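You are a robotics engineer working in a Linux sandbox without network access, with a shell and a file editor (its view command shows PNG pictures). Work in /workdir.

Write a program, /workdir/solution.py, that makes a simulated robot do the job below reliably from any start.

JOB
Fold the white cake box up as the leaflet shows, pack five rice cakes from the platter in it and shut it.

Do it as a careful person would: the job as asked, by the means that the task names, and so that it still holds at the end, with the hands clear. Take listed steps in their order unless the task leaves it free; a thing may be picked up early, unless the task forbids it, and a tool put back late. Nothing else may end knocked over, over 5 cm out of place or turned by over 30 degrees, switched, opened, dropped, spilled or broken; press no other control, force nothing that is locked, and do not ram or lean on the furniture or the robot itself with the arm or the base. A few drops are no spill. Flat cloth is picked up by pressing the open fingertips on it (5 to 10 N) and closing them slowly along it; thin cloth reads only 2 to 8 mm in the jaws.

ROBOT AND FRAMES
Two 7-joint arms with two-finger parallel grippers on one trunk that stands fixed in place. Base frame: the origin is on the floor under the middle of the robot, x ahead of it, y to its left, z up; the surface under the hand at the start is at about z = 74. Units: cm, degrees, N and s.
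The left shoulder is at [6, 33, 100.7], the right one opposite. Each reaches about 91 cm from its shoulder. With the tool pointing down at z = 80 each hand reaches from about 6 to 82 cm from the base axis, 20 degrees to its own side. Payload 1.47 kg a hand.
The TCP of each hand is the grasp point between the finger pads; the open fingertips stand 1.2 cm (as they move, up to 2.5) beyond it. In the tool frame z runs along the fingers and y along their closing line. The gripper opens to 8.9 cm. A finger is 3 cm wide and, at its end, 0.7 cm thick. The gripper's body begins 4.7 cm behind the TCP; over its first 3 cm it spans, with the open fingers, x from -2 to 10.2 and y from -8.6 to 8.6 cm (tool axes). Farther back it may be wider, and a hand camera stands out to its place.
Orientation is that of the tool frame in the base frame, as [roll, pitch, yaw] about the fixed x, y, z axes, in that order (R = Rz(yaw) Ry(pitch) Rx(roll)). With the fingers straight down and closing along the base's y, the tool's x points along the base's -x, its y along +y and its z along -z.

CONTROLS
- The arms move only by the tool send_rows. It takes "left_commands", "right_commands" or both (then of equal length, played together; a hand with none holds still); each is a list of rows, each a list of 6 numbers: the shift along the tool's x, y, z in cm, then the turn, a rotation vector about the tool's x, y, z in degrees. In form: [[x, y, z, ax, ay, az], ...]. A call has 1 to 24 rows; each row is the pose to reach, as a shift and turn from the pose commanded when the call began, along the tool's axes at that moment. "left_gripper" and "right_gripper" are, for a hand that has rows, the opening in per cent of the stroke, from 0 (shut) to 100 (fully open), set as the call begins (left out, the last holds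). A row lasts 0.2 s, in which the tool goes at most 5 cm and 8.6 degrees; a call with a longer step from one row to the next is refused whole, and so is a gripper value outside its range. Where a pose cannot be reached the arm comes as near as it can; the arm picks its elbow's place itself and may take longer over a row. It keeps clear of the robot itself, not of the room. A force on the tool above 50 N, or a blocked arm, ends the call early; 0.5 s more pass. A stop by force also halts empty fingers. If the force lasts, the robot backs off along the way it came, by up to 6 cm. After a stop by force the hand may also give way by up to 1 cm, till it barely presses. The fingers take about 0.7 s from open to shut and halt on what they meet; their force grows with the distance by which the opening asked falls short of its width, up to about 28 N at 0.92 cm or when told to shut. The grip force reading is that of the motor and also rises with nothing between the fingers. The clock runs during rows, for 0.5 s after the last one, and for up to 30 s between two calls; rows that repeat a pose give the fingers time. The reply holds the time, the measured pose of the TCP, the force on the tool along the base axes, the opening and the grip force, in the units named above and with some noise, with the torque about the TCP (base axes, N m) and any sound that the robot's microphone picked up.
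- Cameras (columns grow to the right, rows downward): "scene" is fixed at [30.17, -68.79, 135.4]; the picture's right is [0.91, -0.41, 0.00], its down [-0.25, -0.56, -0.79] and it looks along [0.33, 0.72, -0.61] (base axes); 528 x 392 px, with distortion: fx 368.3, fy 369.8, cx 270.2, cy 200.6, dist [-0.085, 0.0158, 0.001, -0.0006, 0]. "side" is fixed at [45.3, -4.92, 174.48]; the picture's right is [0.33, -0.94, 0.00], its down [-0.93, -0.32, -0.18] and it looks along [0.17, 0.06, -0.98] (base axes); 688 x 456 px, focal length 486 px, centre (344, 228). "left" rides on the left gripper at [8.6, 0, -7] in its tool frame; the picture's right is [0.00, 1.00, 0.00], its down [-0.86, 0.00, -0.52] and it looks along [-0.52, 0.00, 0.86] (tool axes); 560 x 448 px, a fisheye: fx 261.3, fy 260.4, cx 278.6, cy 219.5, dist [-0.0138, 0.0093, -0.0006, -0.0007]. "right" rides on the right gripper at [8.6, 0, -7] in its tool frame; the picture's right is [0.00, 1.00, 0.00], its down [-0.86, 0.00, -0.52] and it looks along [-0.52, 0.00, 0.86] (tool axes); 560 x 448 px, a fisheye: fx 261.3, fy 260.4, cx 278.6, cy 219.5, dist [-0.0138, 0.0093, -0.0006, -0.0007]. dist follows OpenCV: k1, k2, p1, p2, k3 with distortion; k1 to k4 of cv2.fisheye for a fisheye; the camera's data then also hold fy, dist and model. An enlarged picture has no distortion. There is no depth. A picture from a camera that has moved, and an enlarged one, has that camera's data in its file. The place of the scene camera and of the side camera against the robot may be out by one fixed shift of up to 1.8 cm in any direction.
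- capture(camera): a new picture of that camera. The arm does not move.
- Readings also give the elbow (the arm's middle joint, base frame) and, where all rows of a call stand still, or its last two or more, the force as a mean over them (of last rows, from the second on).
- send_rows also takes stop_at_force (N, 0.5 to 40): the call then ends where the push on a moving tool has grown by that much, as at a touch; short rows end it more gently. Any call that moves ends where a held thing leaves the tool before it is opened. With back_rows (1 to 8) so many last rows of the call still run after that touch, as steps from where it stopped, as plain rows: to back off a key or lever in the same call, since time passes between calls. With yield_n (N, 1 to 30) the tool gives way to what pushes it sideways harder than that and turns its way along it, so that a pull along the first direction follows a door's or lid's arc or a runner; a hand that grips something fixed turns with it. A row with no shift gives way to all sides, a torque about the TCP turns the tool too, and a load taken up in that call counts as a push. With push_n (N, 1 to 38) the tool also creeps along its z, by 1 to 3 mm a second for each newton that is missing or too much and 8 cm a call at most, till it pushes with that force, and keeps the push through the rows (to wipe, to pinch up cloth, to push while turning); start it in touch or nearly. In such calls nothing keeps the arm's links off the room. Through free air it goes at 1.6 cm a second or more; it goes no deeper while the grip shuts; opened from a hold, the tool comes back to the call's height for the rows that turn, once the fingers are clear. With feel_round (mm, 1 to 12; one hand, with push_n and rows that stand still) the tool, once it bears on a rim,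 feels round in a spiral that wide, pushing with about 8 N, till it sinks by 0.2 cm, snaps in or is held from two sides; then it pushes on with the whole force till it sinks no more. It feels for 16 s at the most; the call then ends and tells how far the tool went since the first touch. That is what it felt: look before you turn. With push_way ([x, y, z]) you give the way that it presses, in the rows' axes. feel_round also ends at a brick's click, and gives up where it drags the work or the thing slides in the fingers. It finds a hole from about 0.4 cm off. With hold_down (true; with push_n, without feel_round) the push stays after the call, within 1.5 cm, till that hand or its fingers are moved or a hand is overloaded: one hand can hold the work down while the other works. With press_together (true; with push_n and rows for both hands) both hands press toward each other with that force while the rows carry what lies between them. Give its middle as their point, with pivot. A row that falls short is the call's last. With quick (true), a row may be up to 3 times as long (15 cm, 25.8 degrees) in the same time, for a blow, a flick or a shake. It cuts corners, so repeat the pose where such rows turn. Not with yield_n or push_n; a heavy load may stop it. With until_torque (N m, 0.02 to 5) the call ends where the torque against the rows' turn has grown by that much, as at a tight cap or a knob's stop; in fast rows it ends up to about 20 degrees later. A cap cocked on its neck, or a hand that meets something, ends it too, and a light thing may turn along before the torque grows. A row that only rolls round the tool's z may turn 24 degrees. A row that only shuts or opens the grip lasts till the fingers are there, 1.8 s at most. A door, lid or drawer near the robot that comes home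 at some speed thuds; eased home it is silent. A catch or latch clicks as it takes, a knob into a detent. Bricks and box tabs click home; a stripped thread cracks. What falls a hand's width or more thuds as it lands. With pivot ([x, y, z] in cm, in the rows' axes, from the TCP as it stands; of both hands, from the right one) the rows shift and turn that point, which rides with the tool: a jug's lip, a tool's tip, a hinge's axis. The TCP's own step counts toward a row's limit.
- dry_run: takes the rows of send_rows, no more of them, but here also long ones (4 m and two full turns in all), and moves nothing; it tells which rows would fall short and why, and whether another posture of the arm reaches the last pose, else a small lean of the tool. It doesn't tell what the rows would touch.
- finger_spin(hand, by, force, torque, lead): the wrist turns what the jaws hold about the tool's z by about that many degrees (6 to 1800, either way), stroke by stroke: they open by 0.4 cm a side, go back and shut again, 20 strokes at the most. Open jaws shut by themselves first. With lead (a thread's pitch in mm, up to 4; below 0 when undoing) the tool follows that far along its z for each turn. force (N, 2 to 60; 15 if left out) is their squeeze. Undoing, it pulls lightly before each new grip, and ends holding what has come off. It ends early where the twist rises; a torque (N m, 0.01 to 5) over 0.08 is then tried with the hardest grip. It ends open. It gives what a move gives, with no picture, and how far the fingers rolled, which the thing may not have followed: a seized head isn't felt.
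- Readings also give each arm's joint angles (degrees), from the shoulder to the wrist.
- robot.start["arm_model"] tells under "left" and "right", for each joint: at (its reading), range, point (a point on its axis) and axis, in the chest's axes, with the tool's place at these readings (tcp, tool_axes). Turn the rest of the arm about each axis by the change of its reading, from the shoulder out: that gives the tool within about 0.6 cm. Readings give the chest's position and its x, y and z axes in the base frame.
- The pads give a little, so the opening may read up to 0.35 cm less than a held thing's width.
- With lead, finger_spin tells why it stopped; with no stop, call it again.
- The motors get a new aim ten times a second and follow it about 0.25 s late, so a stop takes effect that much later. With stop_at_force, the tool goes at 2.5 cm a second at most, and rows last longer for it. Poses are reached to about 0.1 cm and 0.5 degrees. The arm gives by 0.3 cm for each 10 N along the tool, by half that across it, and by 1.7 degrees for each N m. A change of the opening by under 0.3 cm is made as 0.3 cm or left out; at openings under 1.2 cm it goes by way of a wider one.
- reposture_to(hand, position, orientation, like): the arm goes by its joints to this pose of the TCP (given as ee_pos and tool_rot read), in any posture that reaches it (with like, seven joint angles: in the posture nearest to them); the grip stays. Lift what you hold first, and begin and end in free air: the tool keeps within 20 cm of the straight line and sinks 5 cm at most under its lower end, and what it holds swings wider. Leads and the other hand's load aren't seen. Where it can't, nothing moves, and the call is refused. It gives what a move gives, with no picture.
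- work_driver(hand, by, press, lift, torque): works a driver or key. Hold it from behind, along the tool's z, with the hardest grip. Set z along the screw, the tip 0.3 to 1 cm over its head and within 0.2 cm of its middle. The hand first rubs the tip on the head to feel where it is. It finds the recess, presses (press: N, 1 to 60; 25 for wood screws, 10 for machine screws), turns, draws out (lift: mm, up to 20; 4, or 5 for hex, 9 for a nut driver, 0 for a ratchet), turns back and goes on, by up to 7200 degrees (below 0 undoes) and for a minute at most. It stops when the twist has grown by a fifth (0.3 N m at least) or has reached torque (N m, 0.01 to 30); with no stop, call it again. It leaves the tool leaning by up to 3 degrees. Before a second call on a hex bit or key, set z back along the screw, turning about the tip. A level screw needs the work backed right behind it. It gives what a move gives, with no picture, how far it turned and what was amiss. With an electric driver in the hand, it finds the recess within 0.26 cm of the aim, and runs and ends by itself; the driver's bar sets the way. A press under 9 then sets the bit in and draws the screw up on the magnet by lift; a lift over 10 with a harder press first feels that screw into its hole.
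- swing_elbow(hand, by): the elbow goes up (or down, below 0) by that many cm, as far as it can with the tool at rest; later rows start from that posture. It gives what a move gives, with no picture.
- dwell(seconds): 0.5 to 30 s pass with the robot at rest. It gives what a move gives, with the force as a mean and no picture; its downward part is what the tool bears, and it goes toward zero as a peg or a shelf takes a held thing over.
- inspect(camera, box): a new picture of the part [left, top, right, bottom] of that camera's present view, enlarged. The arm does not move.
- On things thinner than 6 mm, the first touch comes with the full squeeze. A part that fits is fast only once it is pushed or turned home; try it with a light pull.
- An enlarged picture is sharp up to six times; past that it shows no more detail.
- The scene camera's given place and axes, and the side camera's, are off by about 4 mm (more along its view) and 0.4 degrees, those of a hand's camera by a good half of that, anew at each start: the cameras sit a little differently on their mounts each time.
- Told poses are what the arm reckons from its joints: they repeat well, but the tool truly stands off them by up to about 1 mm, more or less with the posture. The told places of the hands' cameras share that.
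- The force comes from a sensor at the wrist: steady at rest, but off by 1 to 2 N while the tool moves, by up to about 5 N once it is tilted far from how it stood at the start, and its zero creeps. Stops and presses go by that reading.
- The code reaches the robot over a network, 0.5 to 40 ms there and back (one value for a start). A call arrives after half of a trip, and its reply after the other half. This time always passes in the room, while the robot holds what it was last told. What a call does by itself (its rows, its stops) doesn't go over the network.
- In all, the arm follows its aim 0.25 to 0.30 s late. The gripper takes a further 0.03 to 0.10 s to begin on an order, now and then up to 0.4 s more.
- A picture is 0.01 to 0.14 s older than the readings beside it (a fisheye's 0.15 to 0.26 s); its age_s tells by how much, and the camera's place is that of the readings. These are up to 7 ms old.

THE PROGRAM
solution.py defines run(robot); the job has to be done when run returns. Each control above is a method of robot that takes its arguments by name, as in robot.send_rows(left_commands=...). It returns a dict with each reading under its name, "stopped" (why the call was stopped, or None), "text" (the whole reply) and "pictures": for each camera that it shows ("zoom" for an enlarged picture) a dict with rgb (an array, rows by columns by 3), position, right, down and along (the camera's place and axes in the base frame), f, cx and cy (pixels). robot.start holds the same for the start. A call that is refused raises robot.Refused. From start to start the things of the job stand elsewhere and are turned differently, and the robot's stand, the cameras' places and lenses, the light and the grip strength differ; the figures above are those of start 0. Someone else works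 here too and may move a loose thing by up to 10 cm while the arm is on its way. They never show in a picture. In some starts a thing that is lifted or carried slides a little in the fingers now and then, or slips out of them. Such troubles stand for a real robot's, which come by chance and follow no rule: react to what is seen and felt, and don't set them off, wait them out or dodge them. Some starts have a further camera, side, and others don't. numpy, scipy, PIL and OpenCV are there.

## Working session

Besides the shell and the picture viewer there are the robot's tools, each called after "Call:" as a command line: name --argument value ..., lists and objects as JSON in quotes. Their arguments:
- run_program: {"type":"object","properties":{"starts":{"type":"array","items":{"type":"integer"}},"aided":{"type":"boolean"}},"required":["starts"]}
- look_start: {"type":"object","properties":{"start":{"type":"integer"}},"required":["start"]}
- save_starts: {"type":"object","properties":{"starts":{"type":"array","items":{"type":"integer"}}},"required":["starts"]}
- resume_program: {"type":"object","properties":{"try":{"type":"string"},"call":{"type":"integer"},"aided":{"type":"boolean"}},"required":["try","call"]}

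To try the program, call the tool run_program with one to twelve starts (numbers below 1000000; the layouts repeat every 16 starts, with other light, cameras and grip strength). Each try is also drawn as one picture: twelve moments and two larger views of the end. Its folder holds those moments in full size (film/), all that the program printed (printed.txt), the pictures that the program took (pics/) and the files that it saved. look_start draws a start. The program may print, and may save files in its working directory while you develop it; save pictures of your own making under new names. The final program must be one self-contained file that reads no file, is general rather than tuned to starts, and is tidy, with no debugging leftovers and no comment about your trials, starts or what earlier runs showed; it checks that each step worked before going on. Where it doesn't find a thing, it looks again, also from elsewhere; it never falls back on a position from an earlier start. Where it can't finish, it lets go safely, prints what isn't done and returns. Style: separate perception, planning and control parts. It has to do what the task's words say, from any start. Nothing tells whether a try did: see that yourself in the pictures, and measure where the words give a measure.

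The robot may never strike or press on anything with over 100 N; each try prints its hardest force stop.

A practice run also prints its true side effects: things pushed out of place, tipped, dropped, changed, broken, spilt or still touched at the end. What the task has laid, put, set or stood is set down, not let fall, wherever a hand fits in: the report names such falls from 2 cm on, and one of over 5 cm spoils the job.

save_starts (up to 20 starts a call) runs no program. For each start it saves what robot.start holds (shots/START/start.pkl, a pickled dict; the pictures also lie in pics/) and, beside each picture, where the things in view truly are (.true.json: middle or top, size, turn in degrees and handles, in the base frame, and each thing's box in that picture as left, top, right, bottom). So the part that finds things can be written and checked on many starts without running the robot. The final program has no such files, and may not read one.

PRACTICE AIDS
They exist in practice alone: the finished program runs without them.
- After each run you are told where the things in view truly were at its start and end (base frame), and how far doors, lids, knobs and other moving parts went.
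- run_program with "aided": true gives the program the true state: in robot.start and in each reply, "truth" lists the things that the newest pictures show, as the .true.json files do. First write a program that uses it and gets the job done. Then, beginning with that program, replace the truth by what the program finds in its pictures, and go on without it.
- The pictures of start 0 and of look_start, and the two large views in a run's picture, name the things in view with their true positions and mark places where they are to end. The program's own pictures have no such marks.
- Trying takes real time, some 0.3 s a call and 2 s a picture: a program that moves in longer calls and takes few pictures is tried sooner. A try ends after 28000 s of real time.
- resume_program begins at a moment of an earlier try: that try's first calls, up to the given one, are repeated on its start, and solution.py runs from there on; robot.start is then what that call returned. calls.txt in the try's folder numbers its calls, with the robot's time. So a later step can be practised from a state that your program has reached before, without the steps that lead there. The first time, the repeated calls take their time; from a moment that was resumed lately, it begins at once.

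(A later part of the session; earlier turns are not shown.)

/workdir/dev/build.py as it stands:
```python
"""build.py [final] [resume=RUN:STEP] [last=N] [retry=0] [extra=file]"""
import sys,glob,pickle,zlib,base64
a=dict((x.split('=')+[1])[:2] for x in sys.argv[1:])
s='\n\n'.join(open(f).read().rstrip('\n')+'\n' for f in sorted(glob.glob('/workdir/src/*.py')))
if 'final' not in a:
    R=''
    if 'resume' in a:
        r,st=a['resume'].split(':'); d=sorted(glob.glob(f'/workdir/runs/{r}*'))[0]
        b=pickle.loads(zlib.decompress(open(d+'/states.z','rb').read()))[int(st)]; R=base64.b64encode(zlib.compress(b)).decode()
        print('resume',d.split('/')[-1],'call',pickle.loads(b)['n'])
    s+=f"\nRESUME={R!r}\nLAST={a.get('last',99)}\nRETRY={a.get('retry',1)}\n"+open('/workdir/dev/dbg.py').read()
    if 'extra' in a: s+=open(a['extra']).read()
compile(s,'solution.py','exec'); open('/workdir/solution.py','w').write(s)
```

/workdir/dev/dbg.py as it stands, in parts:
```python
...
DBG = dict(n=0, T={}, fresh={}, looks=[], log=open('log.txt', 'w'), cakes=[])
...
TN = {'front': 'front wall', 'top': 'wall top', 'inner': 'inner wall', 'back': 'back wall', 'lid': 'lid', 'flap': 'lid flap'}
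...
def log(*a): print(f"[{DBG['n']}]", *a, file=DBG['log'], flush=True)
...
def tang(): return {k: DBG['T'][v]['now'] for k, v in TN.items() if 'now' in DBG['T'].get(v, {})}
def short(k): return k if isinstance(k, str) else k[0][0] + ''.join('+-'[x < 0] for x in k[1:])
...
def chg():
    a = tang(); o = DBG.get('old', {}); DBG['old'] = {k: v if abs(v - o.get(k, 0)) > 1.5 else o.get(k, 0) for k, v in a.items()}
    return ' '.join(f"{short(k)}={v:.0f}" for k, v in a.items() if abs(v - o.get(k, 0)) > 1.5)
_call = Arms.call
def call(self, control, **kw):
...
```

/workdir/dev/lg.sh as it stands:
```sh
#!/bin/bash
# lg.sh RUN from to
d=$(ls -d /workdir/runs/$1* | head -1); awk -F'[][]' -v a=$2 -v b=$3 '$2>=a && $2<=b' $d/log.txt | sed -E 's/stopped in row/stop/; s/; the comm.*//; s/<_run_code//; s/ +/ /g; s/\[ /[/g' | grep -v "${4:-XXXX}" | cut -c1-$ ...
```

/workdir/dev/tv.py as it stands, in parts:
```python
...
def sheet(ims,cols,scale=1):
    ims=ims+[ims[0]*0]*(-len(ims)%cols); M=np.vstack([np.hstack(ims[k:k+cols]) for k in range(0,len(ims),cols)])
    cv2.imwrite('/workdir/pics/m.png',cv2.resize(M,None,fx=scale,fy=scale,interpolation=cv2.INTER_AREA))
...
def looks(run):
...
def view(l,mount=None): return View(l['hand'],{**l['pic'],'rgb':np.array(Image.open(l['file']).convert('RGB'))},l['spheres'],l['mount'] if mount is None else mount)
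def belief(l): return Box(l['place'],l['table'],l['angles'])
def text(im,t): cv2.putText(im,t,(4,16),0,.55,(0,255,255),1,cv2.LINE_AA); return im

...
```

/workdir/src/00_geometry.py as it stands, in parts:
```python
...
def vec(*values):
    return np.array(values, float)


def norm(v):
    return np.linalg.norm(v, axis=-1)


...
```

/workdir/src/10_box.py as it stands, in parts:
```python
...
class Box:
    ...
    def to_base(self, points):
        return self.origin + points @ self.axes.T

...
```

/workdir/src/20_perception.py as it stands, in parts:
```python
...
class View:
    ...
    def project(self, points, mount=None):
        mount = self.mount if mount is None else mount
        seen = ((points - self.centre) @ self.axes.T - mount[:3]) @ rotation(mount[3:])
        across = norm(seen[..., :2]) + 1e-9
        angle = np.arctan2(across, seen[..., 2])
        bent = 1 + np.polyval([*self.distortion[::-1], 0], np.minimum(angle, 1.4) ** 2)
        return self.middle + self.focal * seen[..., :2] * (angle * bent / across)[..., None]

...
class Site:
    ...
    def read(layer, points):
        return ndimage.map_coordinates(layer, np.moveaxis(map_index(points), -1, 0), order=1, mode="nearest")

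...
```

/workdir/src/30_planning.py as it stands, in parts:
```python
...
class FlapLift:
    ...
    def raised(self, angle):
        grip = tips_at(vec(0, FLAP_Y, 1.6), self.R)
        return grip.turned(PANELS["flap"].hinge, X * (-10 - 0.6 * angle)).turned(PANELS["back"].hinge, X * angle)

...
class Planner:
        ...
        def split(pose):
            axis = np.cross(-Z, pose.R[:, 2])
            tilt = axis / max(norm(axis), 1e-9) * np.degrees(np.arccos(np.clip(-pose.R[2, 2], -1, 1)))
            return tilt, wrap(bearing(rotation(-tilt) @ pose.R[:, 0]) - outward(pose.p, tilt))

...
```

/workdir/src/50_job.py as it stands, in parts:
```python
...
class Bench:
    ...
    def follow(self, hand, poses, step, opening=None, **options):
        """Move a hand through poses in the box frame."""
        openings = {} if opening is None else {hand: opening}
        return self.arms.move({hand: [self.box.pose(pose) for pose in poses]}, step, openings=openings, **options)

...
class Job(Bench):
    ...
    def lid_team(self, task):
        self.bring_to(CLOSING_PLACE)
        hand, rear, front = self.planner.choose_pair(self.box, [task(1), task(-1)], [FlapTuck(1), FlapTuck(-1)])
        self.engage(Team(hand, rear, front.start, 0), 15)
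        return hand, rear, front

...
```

```bash
cd /workdir && cat > dev/t7.py <<'E'
exec(open('/workdir/dev/tv.py').read())
ims=[]
for run,ns in (('059_start2',(358,366,377,378,427,561)),('059_start0',(341,349,361,362,388,504))):
    L=looks(run)
    for n in ns:
        l=min(L,key=lambda l:abs(l['n']-n)); v=view(l); b=belief(l)
        c=v.project(b.to_base(vec(0,9,2))); im=np.array(Image.open(l['file']).convert('RGB'))[...,::-1]
        s=np.clip(v.focal[0]*15/norm(v.centre-b.to_base(vec(0,9,2))),60,170)
        M=np.array([[200/s,0,200-200/s*c[0]],[0,200/s,200-200/s*c[1]]])
        ims.append(text(cv2.warpAffine(im,M,(400,400),flags=cv2.INTER_CUBIC),f"{run} {l['n']} {l['hand']}"))
sheet(ims,3,1)
E
python3 dev/t7.py
```

```text
(no output)
```

View /workdir/pics/m.png

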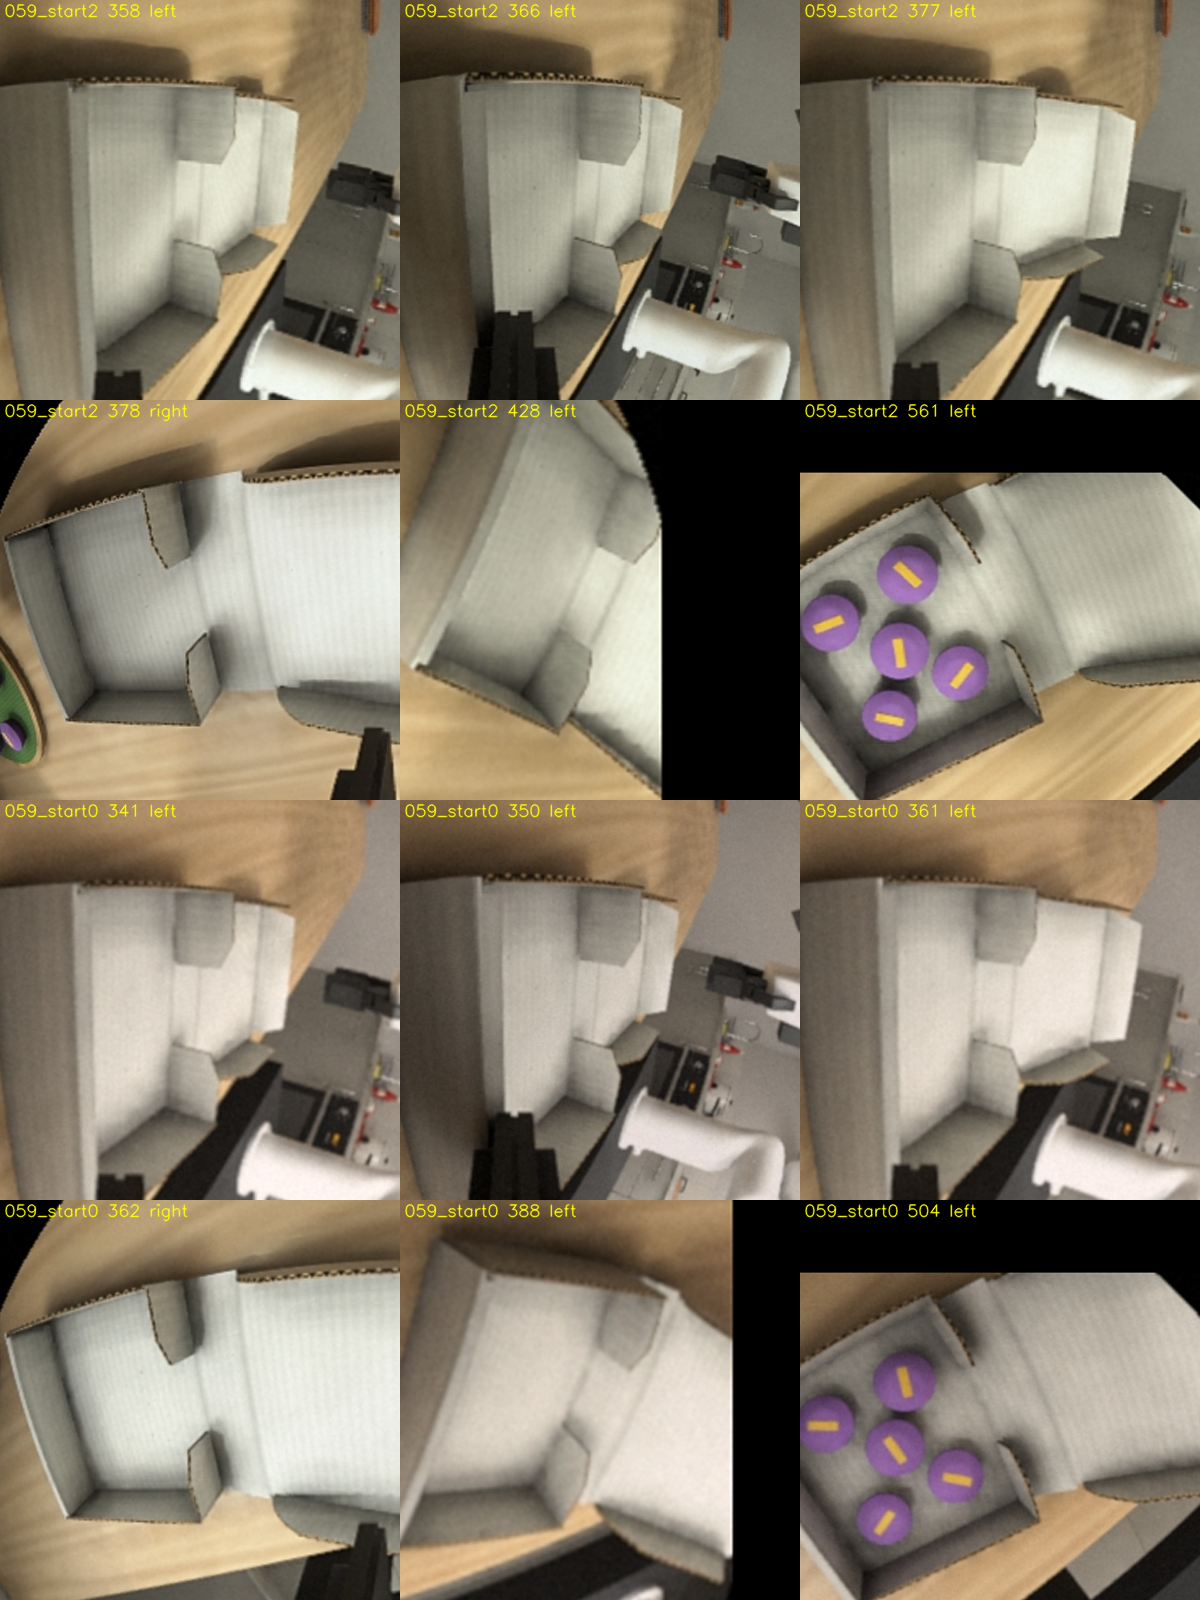

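```bash
cd /workdir && python3 - <<'E'
s=open('dev/dbg.py').read()
s=s.replace("    return ' '.join(f\"{short(k)}={v:.0f}\" for k, v in a.items() if abs(v - o.get(k, 0)) > 1.5)","    t = DBG['T'].get('box', {}).get('tilt', 0)\n    return ' '.join(f\"{short(k)}={v:.0f}\" for k, v in a.items() if abs(v - o.get(k, 0)) > 1.5) + (f' TILT {t}' if t else '')")
open('dev/dbg.py','w').write(s)
E
cat > dev/x1.py <<'E'

def show(job,tag):
    a=tang(); T=DBG['T']
    log('   >>',tag,*[f"{short(k)}={a.get(k,0):.1f}({DBG['n']-DBG['fresh'].get(TN[k],0)})" for k in ('back','lid','flap',('ear',1,1),('ear',-1,1),('side',1),('side',-1))],'box',T['box']['centre'],T['box']['tilt'],DBG['n']-DBG['fresh']['box'])
def experiment(job):
    hand, lift, _ = job.lid_team(FlapLift)
    job.follow(hand, [lift.raised(0)] * 3, 0.5, 0)
    for angle in list(range(5, 56, 5)):
        job.follow(hand, [lift.raised(angle)]*3, 1.2)
        for c in ('scene','side','left','right'):
            try: job.arms.call('capture',camera=c)
            except Setback: pass
            if DBG['fresh'].get('back wall')==DBG['n']: break
        show(job,angle)
E
python3 dev/build.py resume=059_start2:11 last=12 extra=dev/x1.py
```

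```text
resume 059_start2 call 355
```

Call:
resume_program --try "059_start2" --call 355 --aided true

```text
start 2: the program ran to its end; ended at 728 s after 70 calls; force stops 1, the hardest at 50 N; side effects: cake box flap is still touched; cake box front is still touched; picture: runs/060_start2/film.png
truly, at the start (base frame, cm): white cake box middle [42.6, 0.2, 74.1], turned -85.0 degrees; rice cake middle [50.0, 35.7, 76.1], turned 47.0 degrees; white cake box inside top [42.7, 0.2, 74.3], turned -85.0 degrees; rice cake middle [42.2, 33.6, 76.1], turned 114.0 degrees; rice cake middle [54.5, 29.0, 76.1], turned -20.0 degrees; rice cake middle [41.8, 25.5, 76.1], turned -179.0 degrees; rice cake middle [49.4, 22.6, 76.1], turned -112.0 degrees; white cake box back wall middle [53.1, 1.1, 74.1], turned to 0.0 degrees (shut 90.0, open 0.0); white cake box right side middle [43.5, -10.9, 74.1], turned to -0.0 degrees (shut 90.0, open 0.0); white cake box right back ear middle [54.0, -9.9, 74.1], turned to 0.0 degrees (shut 90.0, open 0.0); white cake box left side middle [41.6, 11.2, 74.1], turned to -0.0 degrees (shut 90.0, open 0.0); white cake box front wall middle [32.0, -0.8, 74.1], turned to -0.0 degrees (shut 90.0, open 0.0); white cake box left back ear middle [52.1, 12.1, 74.1], turned to 0.0 degrees (shut 90.0, open 0.0); white cake box wall top middle [29.3, -1.0, 74.1], turned to -0.0 degrees (shut 90.0, open 0.0); white cake box right front ear middle [32.8, -11.8, 74.1], turned to -0.0 degrees (shut 90.0, open 0.0); white cake box lid middle [63.1, 2.0, 74.1], turned to 0.0 degrees (shut 90.0, open 0.0)
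truly, at the end (base frame, cm): white cake box middle [48.0, -3.5, 74.3], turned 164.0 degrees; white cake box inside top [47.9, -3.7, 74.5], turned 164.0 degrees; rice cake middle [42.2, 33.6, 76.1], turned 114.0 degrees; rice cake middle [41.8, 25.5, 76.1], turned -179.0 degrees; rice cake middle [49.4, 22.6, 76.1], turned -112.0 degrees; white cake box lid flap middle [42.7, -22.3, 92.5], turned to 44.7 degrees (shut 90.0, open 0.0); white cake box wall top middle [50.1, 4.1, 79.0], turned to 80.8 degrees (shut 90.0, open 0.0); white cake box front wall middle [50.2, 4.4, 76.6], turned to 89.5 degrees (shut 90.0, open 0.0); white cake box inner wall middle [50.0, 3.7, 76.7], turned to 98.2 degrees (shut 90.0, open 0.0); white cake box left front ear middle [55.7, 2.5, 76.6], turned to 89.6 degrees (shut 90.0, open 0.0); white cake box lid middle [43.7, -18.8, 84.1], turned to 16.5 degrees (shut 90.0, open 0.0); white cake box left lid wing middle [51.8, -19.7, 85.4], turned to 94.4 degrees (shut 90.0, open 0.0); white cake box right lid wing middle [36.2, -15.3, 85.4], turned to 91.0 degrees (shut 90.0, open 0.0); white cake box right side middle [39.6, -1.1, 76.7], turned to 89.1 degrees (shut 90.0, open 0.0); white cake box left side middle [56.4, -5.8, 76.7], turned to 88.7 degrees (shut 90.0, open 0.0); white cake box right back ear middle [40.1, -9.5, 76.9], turned to 87.6 degrees (shut 90.0, open 0.0)
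truly, parts that move: white cake box back wall turns from 90 (shut) to 0 (open) degrees: 0 at the start, -0.1 to 0.3 on the way, -0 at the end; white cake box right side turns from 90 (shut) to 0 (open) degrees: -0 at the start, -0 to 142.4 on the way, 89.1 at the end; white cake box right back ear turns from 90 (shut) to 0 (open) degrees: 0 at the start, -17.5 to 147.6 on the way, 87.6 at the end; white cake box left side turns from 90 (shut) to 0 (open) degrees: -0 at the start, -0 to 142.6 on the way, 88.7 at the end; white cake box front wall turns from 90 (shut) to 0 (open) degrees: -0 at the start, -0 to 90.8 on the way, 89.5 at the end; white cake box left back ear turns from 90 (shut) to 0 (open) degrees: 0 at the start, -18.1 to 147.1 on the way, 87.1 at the end; white cake box wall top turns from 90 (shut) to 0 (open) degrees: -0 at the start, -0 to 98.2 on the way, 80.8 at the end; white cake box right front ear turns from 90 (shut) to 0 (open) degrees: -0 at the start, -17.6 to 148.1 on the way, 89.6 at the end
calls 425 real 39 s clicks 2 front=90 top=81 inner=98 lid=16 flap=45 s+=89 w+=91 e++=88 e+-=90 s-=89 w-=94 e-+=87 e--=90
```

```bash
cd /workdir && W=200 bash dev/lg.sh 060 355 430 "press<"
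```

```text
[355] === step 11 experiment
[355] route gap 3.0 [('left', 19), ('right', 2)]
[356] travel<go_to l p[-0.13 -14.8 11.44] F[-0.1 0.1 -0.1] w0.0/22.5 front=90 top=81 inner=98 flap=65 s+=89 w+=91 e++=88 e+-=90 s-=89 w-=94 e-+=87 e--=90 
[357] travel<go_to r p[0.1 29.24 10.76] F[-0. 0.8 0.2] w5.52/0.1 
[359] look moved 0.06 0.72/97 [47.68 -3.59 164.57] err [-0.1 -0.2 -0.4] true [47.8, -3.4, 74.2] 165.0 tilt 0
[360] descend<engage l p[0.06 -14.83 11.42] F[-0.1 0.2 0. ] w0.0/22.1 
[361] feel<descend l p[0.04 -9.08 7.4 ] F[-0.2 -0.3 0. ] w0.0/22.5 
[367] look moved 0.04 0.71/93 [47.68 -3.62 164.57] err [-0.2 -0.2 -0.4] true [47.9, -3.4, 74.2] 165.0 tilt 0
[368] descend<engage r p[-0.06 29.22 10.82] F[0.1 0.7 0.1] w5.52/0.1 H15 
[369] feel<descend r p[-0.01 29.23 3.84] F[0.1 0.9 0.1] w5.52/0.1 H14 
[370] experiment r p[-0.07 28.94 4.03] F[0.3 0.9 0.6] w0.27/24.9 H13 flap=80 
[371] experiment r p[-0.02 28.75 5.74] F[-0.1 2. -0.1] w0.27/24.4 H13 flap=78 TILT 2 
[375] >> 5 back=-0.0(375) lid=1.3(0) flap=78.0(0) e++=87.6(375) e-+=87.1(375) s+=89.1(0) s-=88.7(0) box [47.9, -3.7, 74.4] 2 0
[376] experiment r p[-0.08 28.36 7.54] F[0.3 3.3 0.1] w0.27/24.9 H12 lid=4 flap=75 TILT 2 
[380] >> 10 back=-0.0(380) lid=3.6(0) flap=75.2(0) e++=87.6(380) e-+=87.1(380) s+=89.1(0) s-=88.7(0) box [47.9, -3.6, 74.5] 2 0
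[381] experiment r p[-0. 27.85 9.26] F[-0.3 3.4 0.1] w0.27/24.8 H11 lid=7 flap=71 TILT 2 
[385] >> 15 back=-0.0(385) lid=6.8(0) flap=71.1(0) e++=87.6(385) e-+=87.1(385) s+=89.1(0) s-=88.7(0) box [47.9, -3.6, 74.4] 2 0
[386] experiment r p[-0.06 27.21 10.96] F[0.3 3.4 0.1] w0.27/25.1 H12 lid=9 flap=68 TILT 2 
[390] >> 20 back=-0.0(390) lid=9.0(0) flap=68.2(0) e++=87.6(390) e-+=87.1(390) s+=89.1(0) s-=88.7(0) box [47.9, -3.6, 74.5] 2 0
[391] experiment r p[-0.07 26.46 12.58] F[-0.3 3.7 0.4] w0.27/25.1 H12 lid=11 flap=65 TILT 3 
[395] >> 25 back=-0.0(395) lid=11.4(0) flap=64.8(0) e++=87.6(395) e-+=87.1(395) s+=89.1(0) s-=88.7(4) box [47.9, -3.6, 74.5] 3 0
[396] experiment r p[-0.07 25.5 14.1 ] F[0.1 3.5 0.4] w0.27/25.0 H12 lid=14 flap=61 TILT 3 
[400] >> 30 back=-0.0(400) lid=14.3(0) flap=61.3(0) e++=87.6(400) e-+=87.1(400) s+=89.1(0) s-=88.7(9) box [48.0, -3.6, 74.5] 3 0
[401] experiment r p[-0.07 24.44 15.58] F[-0.3 3.4 0.5] w0.27/24.8 H11 flap=58 TILT 2 
[405] >> 35 back=-0.0(405) lid=15.3(0) flap=57.8(0) e++=87.6(405) e-+=87.1(405) s+=89.1(0) s-=88.7(14) box [48.0, -3.5, 74.5] 2 0
[406] experiment r p[-0.07 23.2 17. ] F[-0.3 2.4 0.4] w0.27/24.9 H11 lid=16 flap=54 TILT 2 
[410] >> 40 back=-0.0(410) lid=16.0(0) flap=54.0(0) e++=87.6(410) e-+=87.1(410) s+=89.1(0) s-=88.7(19) box [48.0, -3.5, 74.4] 2 0
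[411] experiment r p[-0.07 21.87 18.24] F[-0.3 2.8 0.5] w0.27/24.7 H11 flap=51 TILT 2 
[415] >> 45 back=-0.0(415) lid=16.6(0) flap=50.9(0) e++=87.6(415) e-+=87.1(415) s+=89.1(0) s-=88.7(24) box [48.0, -3.5, 74.4] 2 0
[416] experiment r p[-0.13 20.38 19.43] F[-0.5 2.6 0.4] w0.27/24.9 H11 flap=48 TILT 1 
[420] >> 50 back=-0.0(420) lid=16.6(0) flap=47.6(0) e++=87.6(420) e-+=87.1(420) s+=89.1(0) s-=88.7(0) box [48.0, -3.5, 74.3] 1 0
[421] experiment r p[-0.11 18.96 20.41] F[1.4 2.2 0.3] w0.27/25.3 H11 flap=45 TILT 1 
[425] >> 55 back=-0.0(425) lid=16.5(0) flap=44.7(0) e++=87.6(0) e-+=87.1(425) s+=89.1(0) s-=88.7(0) box [48.0, -3.5, 74.3] 1 0
[425] === done 11 err [-0.3 -0.1 0.6] true [48.0, -3.5, 74.3] 164.0 tilt 1 belief front=91 top=78 inner=98 flap=65 s+=91 w+=91 e++=89 e+-=88 s-=88 w-=95 e-+=88 e--=85 true front=90 top=81 inner=98 lid
```

View /workdir/runs/060_start2/film.png

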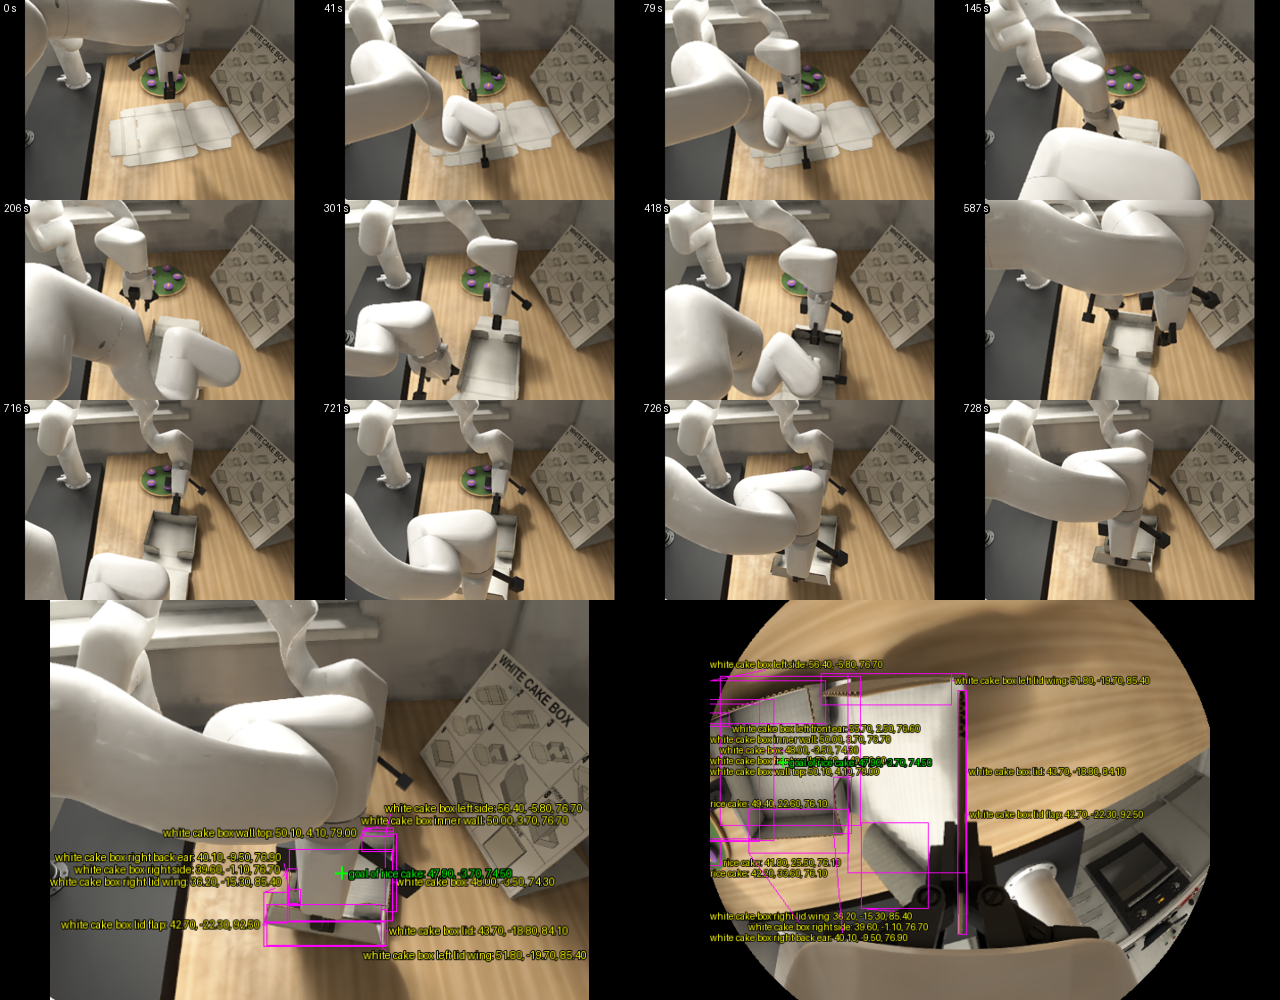

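```bash
cd /workdir && W=170 bash dev/lg.sh 059_start2 14 28; echo; W=170 bash dev/lg.sh 059_start0 14 24; echo; W=170 bash dev/lg.sh 059_start7 146 160;  echo; W=170 bash dev/lg.sh 059_start7 205 213
```

```text
[14] look moved 0.09 0.72/181 0.92/254 0.76/29 [42.55 0.07 274.98] err [-0. -0.1 -0. ] true [42.6, 0.2, 74.1] -85.0 tilt 0
[15] descend<engage r p[7.95 0.07 9.79] F[0. 0. 0.] w0.0/22.7 
[16] feel<descend r p[4.75 0.07 3.56] F[-0.1 -0.2 0.1] w0.0/23.0 
[17] press<engage r p[4.71 0.09 3.08] F[1.5 -3. 8.8] w0.0/21.7 
[18] press<engage r p[4.71 0.08 3.06] F[2.7 -6.5 21.5] w0.0/22.2 
[19] press<engage r p[4.71 0.09 3.05] F[3.5 -8.2 26.4] w0.0/21.8 
[21] look moved 0.06 0.78/14 [42.59 0.05 274.91] err [-0. -0.1 -0.1] true [42.6, 0.2, 74.1] -85.0 tilt 0
[22] descend<engage l p[-12.04 -0.03 10.11] F[-0.3 -0.1 0. ] w6.0/0.1 H29 
[23] feel<descend l p[-11.51 0. 3.14] F[0.1 0.4 -0.1] w6.0/0.1 H28 
[24] lift_edge<fold_by_edge l p[-11.34 0.05 2.37] F[0.2 0.4 1.6] w6.0/0.4 H29 
[25] lift_edge<fold_by_edge l p[-11.33 0.05 2.35] F[-0.1 0.3 3.8] w6.0/0.9 H29 
[26] lift_edge<fold_by_edge l p[-10.42 0.05 2.21] F[-16.6 -0.5 7.6] w6.39/10.3 H28 
[27] lift_edge<fold_by_edge l p[-10.33 0.02 2.22] F[0.9 0.2 1.3] w6.03/0.3 H0 !! stop 2 (right hand): the force on the tool passed its limit at 50 N (the readings are fro
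[27] SETBACK stop 2 (right hand): the force on the tool passed its limit at 50 N (the readings are from after the stop)
[28] withdraw<release l p[-10.77 0.05 10.23] F[0. 0.2 0. ] w6.03/0.0 H2 

[14] look moved 0.12 0.81/245 0.91/263 0.84/26 [65.05 -12.17 125.9 ] err [-0. -0.2 -0.1] true [65.1, -12.0, 74.1] 126.0 tilt 0
[15] descend<engage l p[7.81 0.3 9.9 ] F[-0.1 -1.2 -0.2] w0.0/22.8 
[16] feel<descend l p[4.65 0.18 3.66] F[-0. -1.1 0.1] w0.0/23.4 
[17] press<engage l p[4.58 0.27 3.03] F[1.4 -0.6 3.6] w0.0/22.8 
[18] press<engage l p[4.42 0.17 3.02] F[3.1 0.5 10.8] w0.0/23.0 
[19] press<engage l p[4.37 0.16 3. ] F[6.2 1.4 17.6] w0.0/22.0 
[20] press<engage l p[4.34 0.15 2.98] F[8.8 2.3 22.6] w0.0/22.4 
[21] press<engage l p[4.23 0.1 2.98] F[8.7 2.2 24.7] w0.0/22.5 
[22] press<engage l p[4.24 0.11 2.98] F[8. 1.7 25.3] w0.0/21.9 
[22] SETBACK the holding finger finds nothing to press on 
[23] withdraw<release l p[7.87 0.24 7.97] F[0.2 -1.3 -0.1] w0.0/22.8 
[24] withdraw<release l p[11.05 0.2 15.2 ] F[0.3 -1.2 -0.1] w0.0/22.5 
[24] route gap 13.2 [('left', 17), ('right', 10)]

[146] travel<go_to l p[3.66 5.57 9.27] F[-0.7 -0.3 -0.1] w0.0/21.9 
[147] travel<go_to r p[-14.31 -13.92 11.2 ] F[-0.3 -0.1 0.4] w4.2/0.0 
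[149] look moved 0.28 0.62/50 [47. -12.2 164.23] err [-0.1 -0.2 0.2] true [47.1, -12.0, 74.1] 164.0 tilt 0
[150] descend<engage l p[3.71 5.47 9.42] F[-0.6 -0.5 0.1] w0.0/21.3 
[151] feel<descend l p[0.55 5.52 3.22] F[-0.7 -0.2 0.3] w0.0/21.7 
[152] press<engage l p[0.58 5.45 2.57] F[-0.6 -0.4 0. ] w0.0/21.9 
[153] press<engage l p[0.56 5.49 2.38] F[1.2 -1.1 5.8] w0.0/21.2 
[154] press<engage l p[0.49 5.54 2.32] F[2.4 -2. 9.8] w0.0/21.5 
[155] press<engage l p[0.46 5.57 2.29] F[3.9 -3.7 14.1] w0.0/22.3 
[156] press<engage l p[0.42 5.6 2.26] F[3.8 -4.6 17. ] w0.0/21.6 
[157] press<engage l p[0.41 5.61 2.26] F[3.5 -4.4 16.9] w0.0/22.2 
[157] SETBACK the holding finger finds nothing to press on 
[158] withdraw<release l p[3.73 5.49 8.25] F[-0.5 -0.2 0.3] w0.0/21.9 
[159] withdraw<release l p[6.96 5.48 15.48] F[-0.7 -0.2 -0.1] w0.0/21.7 
[159] route gap 2.4 [('left', 15), ('right', 17)]
[160] travel<go_to l p[4.42 -34.21 29.83] F[-0.3 -0.3 -0.1] w0.0/21.6 

[205] feel<descend l p[0.51 5.46 3.24] F[-0.9 -0.2 0.2] w0.0/21.4 
[206] press<engage l p[0.58 5.46 2.61] F[-0.8 -0.5 0.4] w0.0/21.4 
[207] press<engage l p[0.53 5.5 2.36] F[1.1 -1.8 5.9] w0.0/21.7 
[208] press<engage l p[0.52 5.51 2.31] F[2.2 -3.3 10.4] w0.0/22.0 
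[209] press<engage l p[0.47 5.56 2.31] F[4.3 -4.2 14.9] w0.0/21.8 
[210] press<engage l p[0.45 5.58 2.3 ] F[3.4 -4.1 15.8] w0.0/22.0 
[211] press<engage l p[0.44 5.59 2.29] F[4.2 -4.6 17.4] w0.0/21.6 
[213] look moved 0.17 0.55/35 0.55/35 0.55/35 [47.05 -12.62 163.96] err [-0.2 -0.1 -1. ] true [47.3, -12.5, 74.1] 165.0 tilt 0
```

```bash
cd /workdir && W=170 bash dev/lg.sh 059_start3 361 422 "travel\|route\|look moved"; echo; W=170 bash dev/lg.sh 059_start4 408 416 "route";  W=170 bash dev/lg.sh 059_start4 478 488 "route"; echo;  W=170 bash dev/lg.sh 059_start2 476 483 "route"
```

```text
[362] cakes left [40.9 27.4] [53.7 24. ] [48.5 30.3] [49.2 17. ] [41.3 19.2] err 0.1 0.1 0.1 0.1 0.1
[364] take_cake<pack_cake l p[14.57 -27.63 11.08] F[0.1 0.5 0.2] w6.51/0.0 
[365] cakes left [40.9 27.4] [48.5 30.3] [49.2 17. ] [41.3 19.1] [53. 24.2] err 0.2 0.2 0.1 0.1 0.7
[366] take_cake<pack_cake l p[14.61 -27.68 6.87] F[0.4 0.6 0.1] w6.51/0.0 
[367] cakes left [40.9 27.4] [41.3 19.1] [49.2 17. ] [48.5 30.3] err 0.1 0.1 0.1 0.1
[368] take_cake<pack_cake l p[14.53 -27.67 4.1 ] F[0.3 0.6 0.1] w6.51/0.1 
[369] grip_softly<take_cake l p[14.54 -27.67 4.09] F[0.3 0.6 0.1] w4.41/0.1 
[370] grip_softly<take_cake l p[14.53 -27.67 4.15] F[0.8 0.7 1.7] w3.82/18.8 
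[371] pack_cake l p[14.58 -27.66 5.16] F[0.2 0.6 0.2] w4.02/0.1 !! stop 2 (left hand): the held thing left the tool
[372] pack_cake l p[14.48 -27.74 7.41] F[0.3 0.7 0.1] w4.06/0.2 
[373] in hand False
[373] SETBACK the cake isn't between the fingers 
[374] withdraw<release l p[14.57 -27.69 15.35] F[0.2 0.5 0.2] w4.06/0.1 
[378] fold back=38 clear 138 true back=38
[382] cakes left [53.6 23.9] [49.3 17.2] [48.6 29.8] [41.5 27.2] [42.3 19.1] err 0.1 0.1 0.4 0.5 0.9
[384] cakes left [40.9 27.5] [48.6 30.3] [53.7 24. ] [49.2 17.1] [41.4 19.3] err 0.1 0.2 0.1 0.1 0.1
[386] take_cake<pack_cake l p[14.44 -27.76 11.09] F[0.3 0.6 0.2] w6.51/0.0 
[387] cakes left [40.9 27.4] [41.3 19.1] [48.5 30.3] [49.2 17. ] [53.1 24.1] err 0.1 0.1 0.1 0.1 0.7
[388] take_cake<pack_cake l p[14.54 -27.71 6.93] F[0.1 0.8 0.4] w6.51/0.1 
[389] cakes left [40.9 27.4] [48.5 30.4] [41.4 19.1] [49.2 17. ] err 0.1 0.2 0.1 0.1
[390] take_cake<pack_cake l p[14.48 -27.68 4.1 ] F[0.2 0.6 0.1] w6.51/0.0 
[391] grip_softly<take_cake l p[14.49 -27.68 4.1 ] F[0.3 0.6 0.3] w4.45/0.0 
[392] grip_softly<take_cake l p[14.49 -27.68 4.05] F[0.2 0.5 0.6] w4.13/0.2 !! stop 1 (left hand): the held thing left the tool
[393] grip_softly<take_cake l p[14.48 -27.68 4.1 ] F[0.2 0.6 1.2] w3.63/21.8 
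[394] pack_cake l p[14.54 -27.66 5.57] F[0.4 0.6 0.3] w3.86/6.2 !! stop 2 (left hand): the held thing left the tool
[395] pack_cake l p[14.51 -27.68 7.54] F[0.2 0.6 0. ] w3.63/0.0 
[396] in hand False
[396] SETBACK the cake isn't between the fingers 
[397] withdraw<release l p[14.47 -27.63 15.51] F[0.3 0.5 0.1] w3.63/0.1 
[401] fold back=38 clear 145 true back=38
[405] cakes left [53.6 23.8] [49.2 17.1] [48.6 29.7] [41.4 27. ] [42. 19.1] err 0.1 0.0 0.5 0.5 0.7
[407] cakes left [40.9 27.4] [53.6 23.9] [48.5 30.3] [49.2 17.1] [41.3 19.2] err 0.1 0.1 0.1 0.0 0.1
[409] take_cake<pack_cake l p[14.58 -27.73 11.07] F[0.2 0.5 0.2] w6.44/0.1 
[410] cakes left [40.9 27.4] [41.3 19.1] [49.2 17. ] [48.5 30.3] [53. 24.1] err 0.1 0.1 0.1 0.1 0.7
[411] take_cake<pack_cake l p[14.55 -27.74 6.89] F[0.1 0.8 0.3] w6.44/0.1 
[412] cakes left [40.9 27.4] [48.5 30.4] [41.3 19.1] [49.2 17. ] err 0.1 0.2 0.1 0.1
[413] take_cake<pack_cake l p[14.57 -27.73 4.05] F[0. 0.6 0.1] w6.44/0.0 
[414] grip_softly<take_cake l p[14.57 -27.73 4.06] F[0.2 0.6 0.2] w4.45/0.1 
[415] grip_softly<take_cake l p[14.57 -27.73 4.06] F[0.3 0.6 0.3] w4.17/0.1 
[416] grip_softly<take_cake l p[14.56 -27.72 4.04] F[-0.1 0.6 0.1] w3.98/1.0 !! stop 1 (left hand): the held thing left the tool
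[417] grip_softly<take_cake l p[14.55 -27.71 4.08] F[0.7 0.6 2.6] w3.78/3.7 !! stop 1 (left hand): the held thing left the tool
[418] pack_cake l p[14.55 -27.66 7.49] F[0.1 0.5 0. ] w3.71/2.1 
[419] in hand True
[420] pack_cake l p[-2.67 0.04 9.4 ] F[-0.1 0.3 -0.1] w3.71/1.9 
[421] pack_cake l p[-4.92 3.69 9.4 ] F[-0.1 0.4 0. ] w3.71/1.9 
[422] in hand True

[408] look moved 0.10 0.69/78 [48.17 -2.76 165.07] err [-0. 0. 0.1] true [48.2, -2.8, 74.1] 165.0 tilt 0
[408] cakes left [51.7 -7.6] [49.6 38.7] [55.7 33.3] [52.7 26.2] [45.2 26.6] err 0.1 0.3 0.5 0.1 0.7
[408] === done 13 err [-0. 0. 0.1] true [48.2, -2.8, 74.1] 165.0 tilt 0 belief front=90 top=88 inner=92 back=34 flap=67 s+=90 w+=92 e++=87 e+-=89 s-=88 w-=97 e-+=86 e--=8
[408] === step 14 pack cake 2
[409] travel<go_to l p[11.06 -33.08 21.14] F[-0.2 0.4 0.2] w5.2/0.1 
[410] cakes left [49.6 39.1] [44.5 26.8] [55.8 33.8] [52.7 26.2] [51.6 -7.1] err 0.1 0.1 0.0 0.1 0.5
[411] travel<go_to l p[11.17 -27.58 11.09] F[-0.1 0.2 0. ] w6.52/0.1 
[412] take_cake<pack_cake l p[11.08 -27.58 11.1 ] F[-0.4 0.4 -0.1] w6.52/0.1 
[413] cakes left [49.6 39.1] [55.9 33.9] [44.6 26.9] [52.8 26.3] err 0.1 0.2 0.0 0.1
[414] take_cake<pack_cake l p[11.12 -27.7 6.86] F[-0.5 0.3 0. ] w6.52/0.0 
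[415] cakes left [55.8 34. ] [52.7 26.4] [49.6 39.1] [46.2 33.4] err 0.2 0.1 0.1 0.3
[415] SETBACK the cake has moved 
[416] withdraw<release l p[11.07 -27.68 14.9 ] F[-0.1 0.3 0.2] w6.52/0.1 
[478] take_cake<pack_cake l p[3.12 -29.13 11.09] F[-0.2 -0.1 0. ] w6.48/0.0 
[479] cakes left [52.6 26.3] [55.7 34. ] [43.5 -4.6] err 0.2 0.2 0.8
[480] take_cake<pack_cake l p[3.29 -29.2 6.89] F[-0.2 0.3 0.1] w6.48/0.0 
[481] cakes left [55.7 33.9] [52.5 26.3] err 0.1 0.2
[482] take_cake<pack_cake l p[3.28 -29.16 4.05] F[-0.3 0.1 0. ] w6.48/0.0 
[483] grip_softly<take_cake l p[3.27 -29.17 4.05] F[-0.2 0.1 0. ] w4.48/0.1 
[484] grip_softly<take_cake l p[3.27 -29.16 4.1 ] F[0.1 0.2 1. ] w3.96/19.2 
[485] pack_cake l p[3.29 -29.15 5.3 ] F[0.1 0.1 -0.3] w4.2/0.0 !! stop 2 (left hand): the held thing left the tool
[486] pack_cake l p[3.28 -29.17 7.39] F[-0.3 0.3 0.1] w4.2/0.0 
[487] in hand False
[487] SETBACK the cake isn't between the fingers 
[488] withdraw<release l p[3.35 -29.15 15.36] F[-0.4 0.2 -0.3] w4.2/0.2 

[476] travel<go_to l p[11.89 -30.17 21. ] F[0.3 0.9 0.3] w5.16/0.1 
[477] cakes left [49.8 35.5] [49.2 22.4] [54.4 28.7] [43.2 -5.8] [51.2 -7.8] err 0.2 0.2 0.3 0.3 0.7
[478] travel<go_to l p[5.42 -25.09 11.07] F[0.2 0.4 0.3] w6.45/0.1 
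[479] take_cake<pack_cake l p[5.54 -25.06 11.08] F[0.2 0.6 0.4] w6.45/0.0 
[480] cakes left [49.9 35.5] [54.3 28.9] [49.2 22.5] [43.5 -5.6] err 0.2 0.2 0.2 0.4
[481] take_cake<pack_cake l p[5.56 -25.06 6.94] F[0. 0.3 0.4] w6.45/0.0 
[482] cakes left [54.3 28.9] [50.2 35.1] [46.8 26.1] err 0.2 0.6 1.2
[482] SETBACK the cake has moved 
[483] withdraw<release l p[5.58 -25.1 14.9 ] F[0.4 0.4 -0.1] w6.45/0.1 
```

```bash
cd /workdir && for d in runs/058* runs/059*; do echo "## $d"; awk '/=== step/{s=$4} /lift_edge|edge slipped/{print "st" s, $0}' $d/log.txt | sed -E 's/ +/ /g; s/\[ /[/g; s/lift_edge<[a-z_]* //; s/\/[0-9.]+//' | python3 -c "
import sys,re
L=[l.strip() for l in sys.stdin]; out=[];cur=[];last=None
for l in L:
    n=int(re.search(r'\[(\d+)\]',l).group(1))
    if last is not None and n>last+1: out.append(cur);cur=[]
    cur.append(l);last=n
out.append(cur)
for c in out:
    sl='SLIP' if 'slipped' in c[-1] else 'ok  '
    c=[x for x in c if 'slipped' not in x]
    if c and c[0].split()[0] in('st8','st9'): print(sl,c[0].split()[0],len(c),' | '.join(' '.join(x.split()[3:]) for x in c[-3:])[:200])
"; done
```

```text
## runs/058_start0
## runs/058_start1
ok   st8 5 p[8.89 22.14 2.16] F[10.6 -3.9 7.1] w6.24 | p[8.64 22.2 2.15] F[13.6 -4.1 7.6] w6.29 | p[7.43 22.13 4.88] F[10.5 -1.6 2.9] w6.19 w+=43
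ok   st9 5 p[-9.97 22.02 2.27] F[0.2 0.9 4.2] w6.05 | p[-9.06 22.05 2.47] F[-15.3 -0.8 1. ] w6.31 w-=5 | p[-7.45 22.03 5.47] F[-7.1 1.2 3.3] w6.17 w-=54
## runs/058_start10
ok   st8 5 p[8.84 22.11 2.24] F[9.1 -1.8 5.3] w6.28 | p[8.58 22.19 2.22] F[13.1 -2.4 6.8] w6.4 | p[7.28 22.12 5.06] F[9.3 -0.9 2.3] w6.28 w+=44
ok   st9 4 p[-8.86 22.01 2.63] F[-12. 0.3 -0.8] w6.32 w-=6 | p[-8.78 22.02 2.71] F[-15.3 0.9 -0.9] w6.32 | p[-7.18 22.04 5.57] F[-7.5 1.4 3.2] w6.16 w-=56
## runs/058_start6
ok   st8 10 p[8.55 22.12 1.73] F[13.2 -3.7 6.1] w6.26 | p[8.62 22.03 2.25] F[2.5 -0.1 -1.2] w5.98 w+=3 !! stopped in row 4 (left hand): the held thing left the tool; the commanded pose is now the measured one | p
SLIP st9 4 p[-10.05 21.92 2.31] F[-0. 0.1 3.3] w6.05 | p[-9.1 21.96 2.62] F[-16. 0.3 -0.2] w6.34 w-=6 | p[-7.03 21.93 5.16] F[-0.5 -0.2 0.4] w6.01 w-=19
## runs/059_start0
ok   st8 7 p[8.55 22.25 2.21] F[12.6 -2.6 7.2] w6.29 H20 | p[8.46 22.27 2.19] F[13.9 -2.6 7.9] w6.33 H20 | p[7.06 22.15 5.05] F[10.7 -2.7 4.3] w6.23 H18 w+=45
ok   st9 4 p[-10.07 21.96 2.29] F[0.3 0.1 3.4] w6.04 H27 | p[-9.1 22.02 2.57] F[-15.5 0.3 -0.3] w6.33 H27 w-=6 | p[-7.53 22.07 5.46] F[-7.7 0.5 3.1] w6.19 H26 w-=54
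## runs/059_start2
ok   st8 5 p[8.45 22.17 2.22] F[12.2 -2.5 7.2] w6.27 H25 | p[8.29 22.2 2.24] F[14.2 -1.9 6.5] w6.27 H24 | p[6.97 22.1 5. ] F[10.8 -1.4 3.4] w6.21 H22 w+=44
SLIP st9 4 p[-10.03 22. 2.32] F[0.5 1.2 3.6] w6.03 H27 | p[-9.17 22.09 2.66] F[-15.8 2. 0.1] w6.33 H28 w-=7 | p[-6.97 21.96 5.17] F[0.1 0.2 0.4] w6.0 H28 w-=17
## runs/059_start3
ok   st8 5 p[8.55 22.22 2.3 ] F[12. -0.6 5.1] w6.24 H21 | p[8.36 22.27 2.26] F[14.3 -2.4 6.1] w6.32 H20 | p[7.1 22.17 5.08] F[11.2 -1.2 4.4] w6.24 H18 w+=45
ok   st9 3 p[-10.11 21.93 2.44] F[-0. 1.2 3.4] w6.04 H26 | p[-9.1 21.96 2.67] F[-15.3 0.7 -0.2] w6.32 H29 w-=4 | p[-7.65 22.04 5.53] F[-9. 3. 3.3] w6.2 H28 w-=52
## runs/059_start4
ok   st8 5 p[8.45 22.23 2.33] F[12.9 -1.3 6.3] w6.28 H20 | p[8.34 22.24 2.31] F[14. -1.5 5.9] w6.28 H20 | p[6.97 22.17 5.16] F[10.6 -2.2 4.9] w6.24 H18 w+=46
SLIP st9 4 p[-10.02 22.03 2.3 ] F[1. 0.7 3.4] w6.04 H26 | p[-8.95 22.02 2.49] F[-13.2 -0.1 -0.3] w6.24 H26 w-=4 | p[-6.98 22.03 5.12] F[0.9 0.1 0. ] w6.0 H26 w-=16
## runs/059_start5
SLIP st8 8 p[8.42 22.25 2. ] F[12.6 -2.2 5.9] w6.28 H22 | p[8.34 22.29 2. ] F[13.3 -1. 5. ] w6.28 H21 | p[6.16 21.97 5.17] F[-0. -0.2 -0.1] w6.0 H20 w+=17
SLIP st9 6 p[-10.11 22. 2.15] F[0.5 0.6 2.6] w6.04 H26 | p[-9.06 22.14 2.43] F[-15.3 0.8 -0.5] w6.28 H26 w-=6 | p[-7.02 21.98 5.28] F[0.1 0. -0.1] w6.0 H26 w-=16
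## runs/059_start7
ok   st8 9 p[8.64 22.23 2.02] F[13.1 -2.7 7.7] w6.28 H25 | p[8.49 22.29 2. ] F[14.7 -3.6 7.7] w6.32 H24 | p[7. 22.17 5.11] F[8.9 -1.9 3.7] w6.2 H20 w+=50
SLIP st9 7 p[-10.07 21.96 2.04] F[0. 1. 4.3] w6.04 H27 | p[-9.08 22.04 2.28] F[-16. 0.9 0.4] w6.32 H26 w-=5 | p[-6.99 21.99 5.15] F[-0.3 -0.3 0.8] w6.04 H26 w-=17
```

```bash
cd /workdir && for d in runs/059*; do echo "## $d"; grep -E "grip_softly|pack_cake +[lr] p|in hand|=== step 1[3-8]" $d/log.txt | python3 -c "
import sys,re
o='';k=0
for l in sys.stdin:
    if 'in hand' in l:
        o+=' '+l.split()[-1]; k+=1
        if 'False' in l or k==2: print(o); o='';k=0
    elif 'set_down' in l or 'take_cake<' in l or '===' in l: pass
    else:
        m=re.search(r'w([\d.]+)/([\d.]+)',l); o+=' '+('g' if 'grip_s' in l else 'm')+m.group(1)+'/'+m.group(2)+('!' if '!!' in l else '')
"; done
```

```text
## runs/059_start0
 g4.41/0.0 g4.12/1.0 g3.91/2.2 True True
 g4.45/0.1 g4.2/0.6! g4.01/1.3 g3.8/3.2 True True
 g4.45/0.1 g4.16/0.5 g3.95/1.8 True True
 g4.45/0.1 g4.16/0.4 g3.91/2.3 True True
 g4.48/0.1 g4.16/1.1 g3.95/1.6 True True
## runs/059_start2
 g4.41/0.1 g4.05/6.7 g3.87/4.0! True True
 g4.44/0.1 g4.35/0.1! g4.08/0.9! g3.81/2.6 True True
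 g4.44/0.0 g4.08/1.5 g3.87/2.4 True True
 g4.53/0.0 g4.23/0.5 g3.96/2.3 True True
 g4.47/0.0 g4.08/2.0 g3.84/2.9 True True
## runs/059_start3
 g4.41/0.1 g3.82/18.8 False
 g4.45/0.0 g4.13/0.2! g3.63/21.8 False
 g4.45/0.1 g4.17/0.1 g3.98/1.0! g3.78/3.7! True True
 g4.52/0.0 g4.21/0.4! g3.98/0.6! g3.98/0.5! g3.74/5.4 False
 g4.41/0.1 g4.13/0.0 g3.74/1.7 True True
 g4.49/0.0 g3.98/18.4 g3.82/3.8! True True
 g4.41/0.0 g4.06/1.4 g3.78/2.8 True True
 g4.41/0.1 g4.02/1.0 g3.74/3.5 True True
## runs/059_start4
 g4.4/0.0 g4.08/1.3 g3.84/2.1 True True
 g4.4/0.1 g5.08/0.2 g4.44/0.0 g4.2/0.1 g3.92/0.7 True True
 g4.48/0.0 g4.04/17.3 g3.76/3.3 True True
 g4.48/0.1 g3.96/19.2 False
 g4.48/0.0 g4.16/0.9 g3.96/1.4 True True
 g4.48/0.0 g4.2/0.2! g3.96/1.7 True True
## runs/059_start5
 g4.4/0.1 g4.08/1.2 g3.88/3.3! True True
 g4.48/0.1 g4.2/0.1! g3.96/0.5! True True
 g4.44/0.2 g4.08/1.1 g3.96/3.7! True True
 g4.44/0.0 g4.16/0.3! g3.92/2.8! True True
 g4.48/0.0 g4.2/0.2! g3.84/2.3 True True
## runs/059_start7
 g4.45/0.1 g4.16/0.8! g4.04/5.0! g4.0/5.7! g3.76/3.6 True True
 g4.49/0.2 g4.24/0.1! g4.08/3.2! g3.87/6.7! True True
 g4.49/0.1 g4.04/1.0 g3.72/3.2 True True
 g4.45/0.1 g4.2/0.4! g4.16/0.2! g3.83/2.9 True True
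 g4.49/0.0 g4.04/1.4 g3.48/17.9 True True
```

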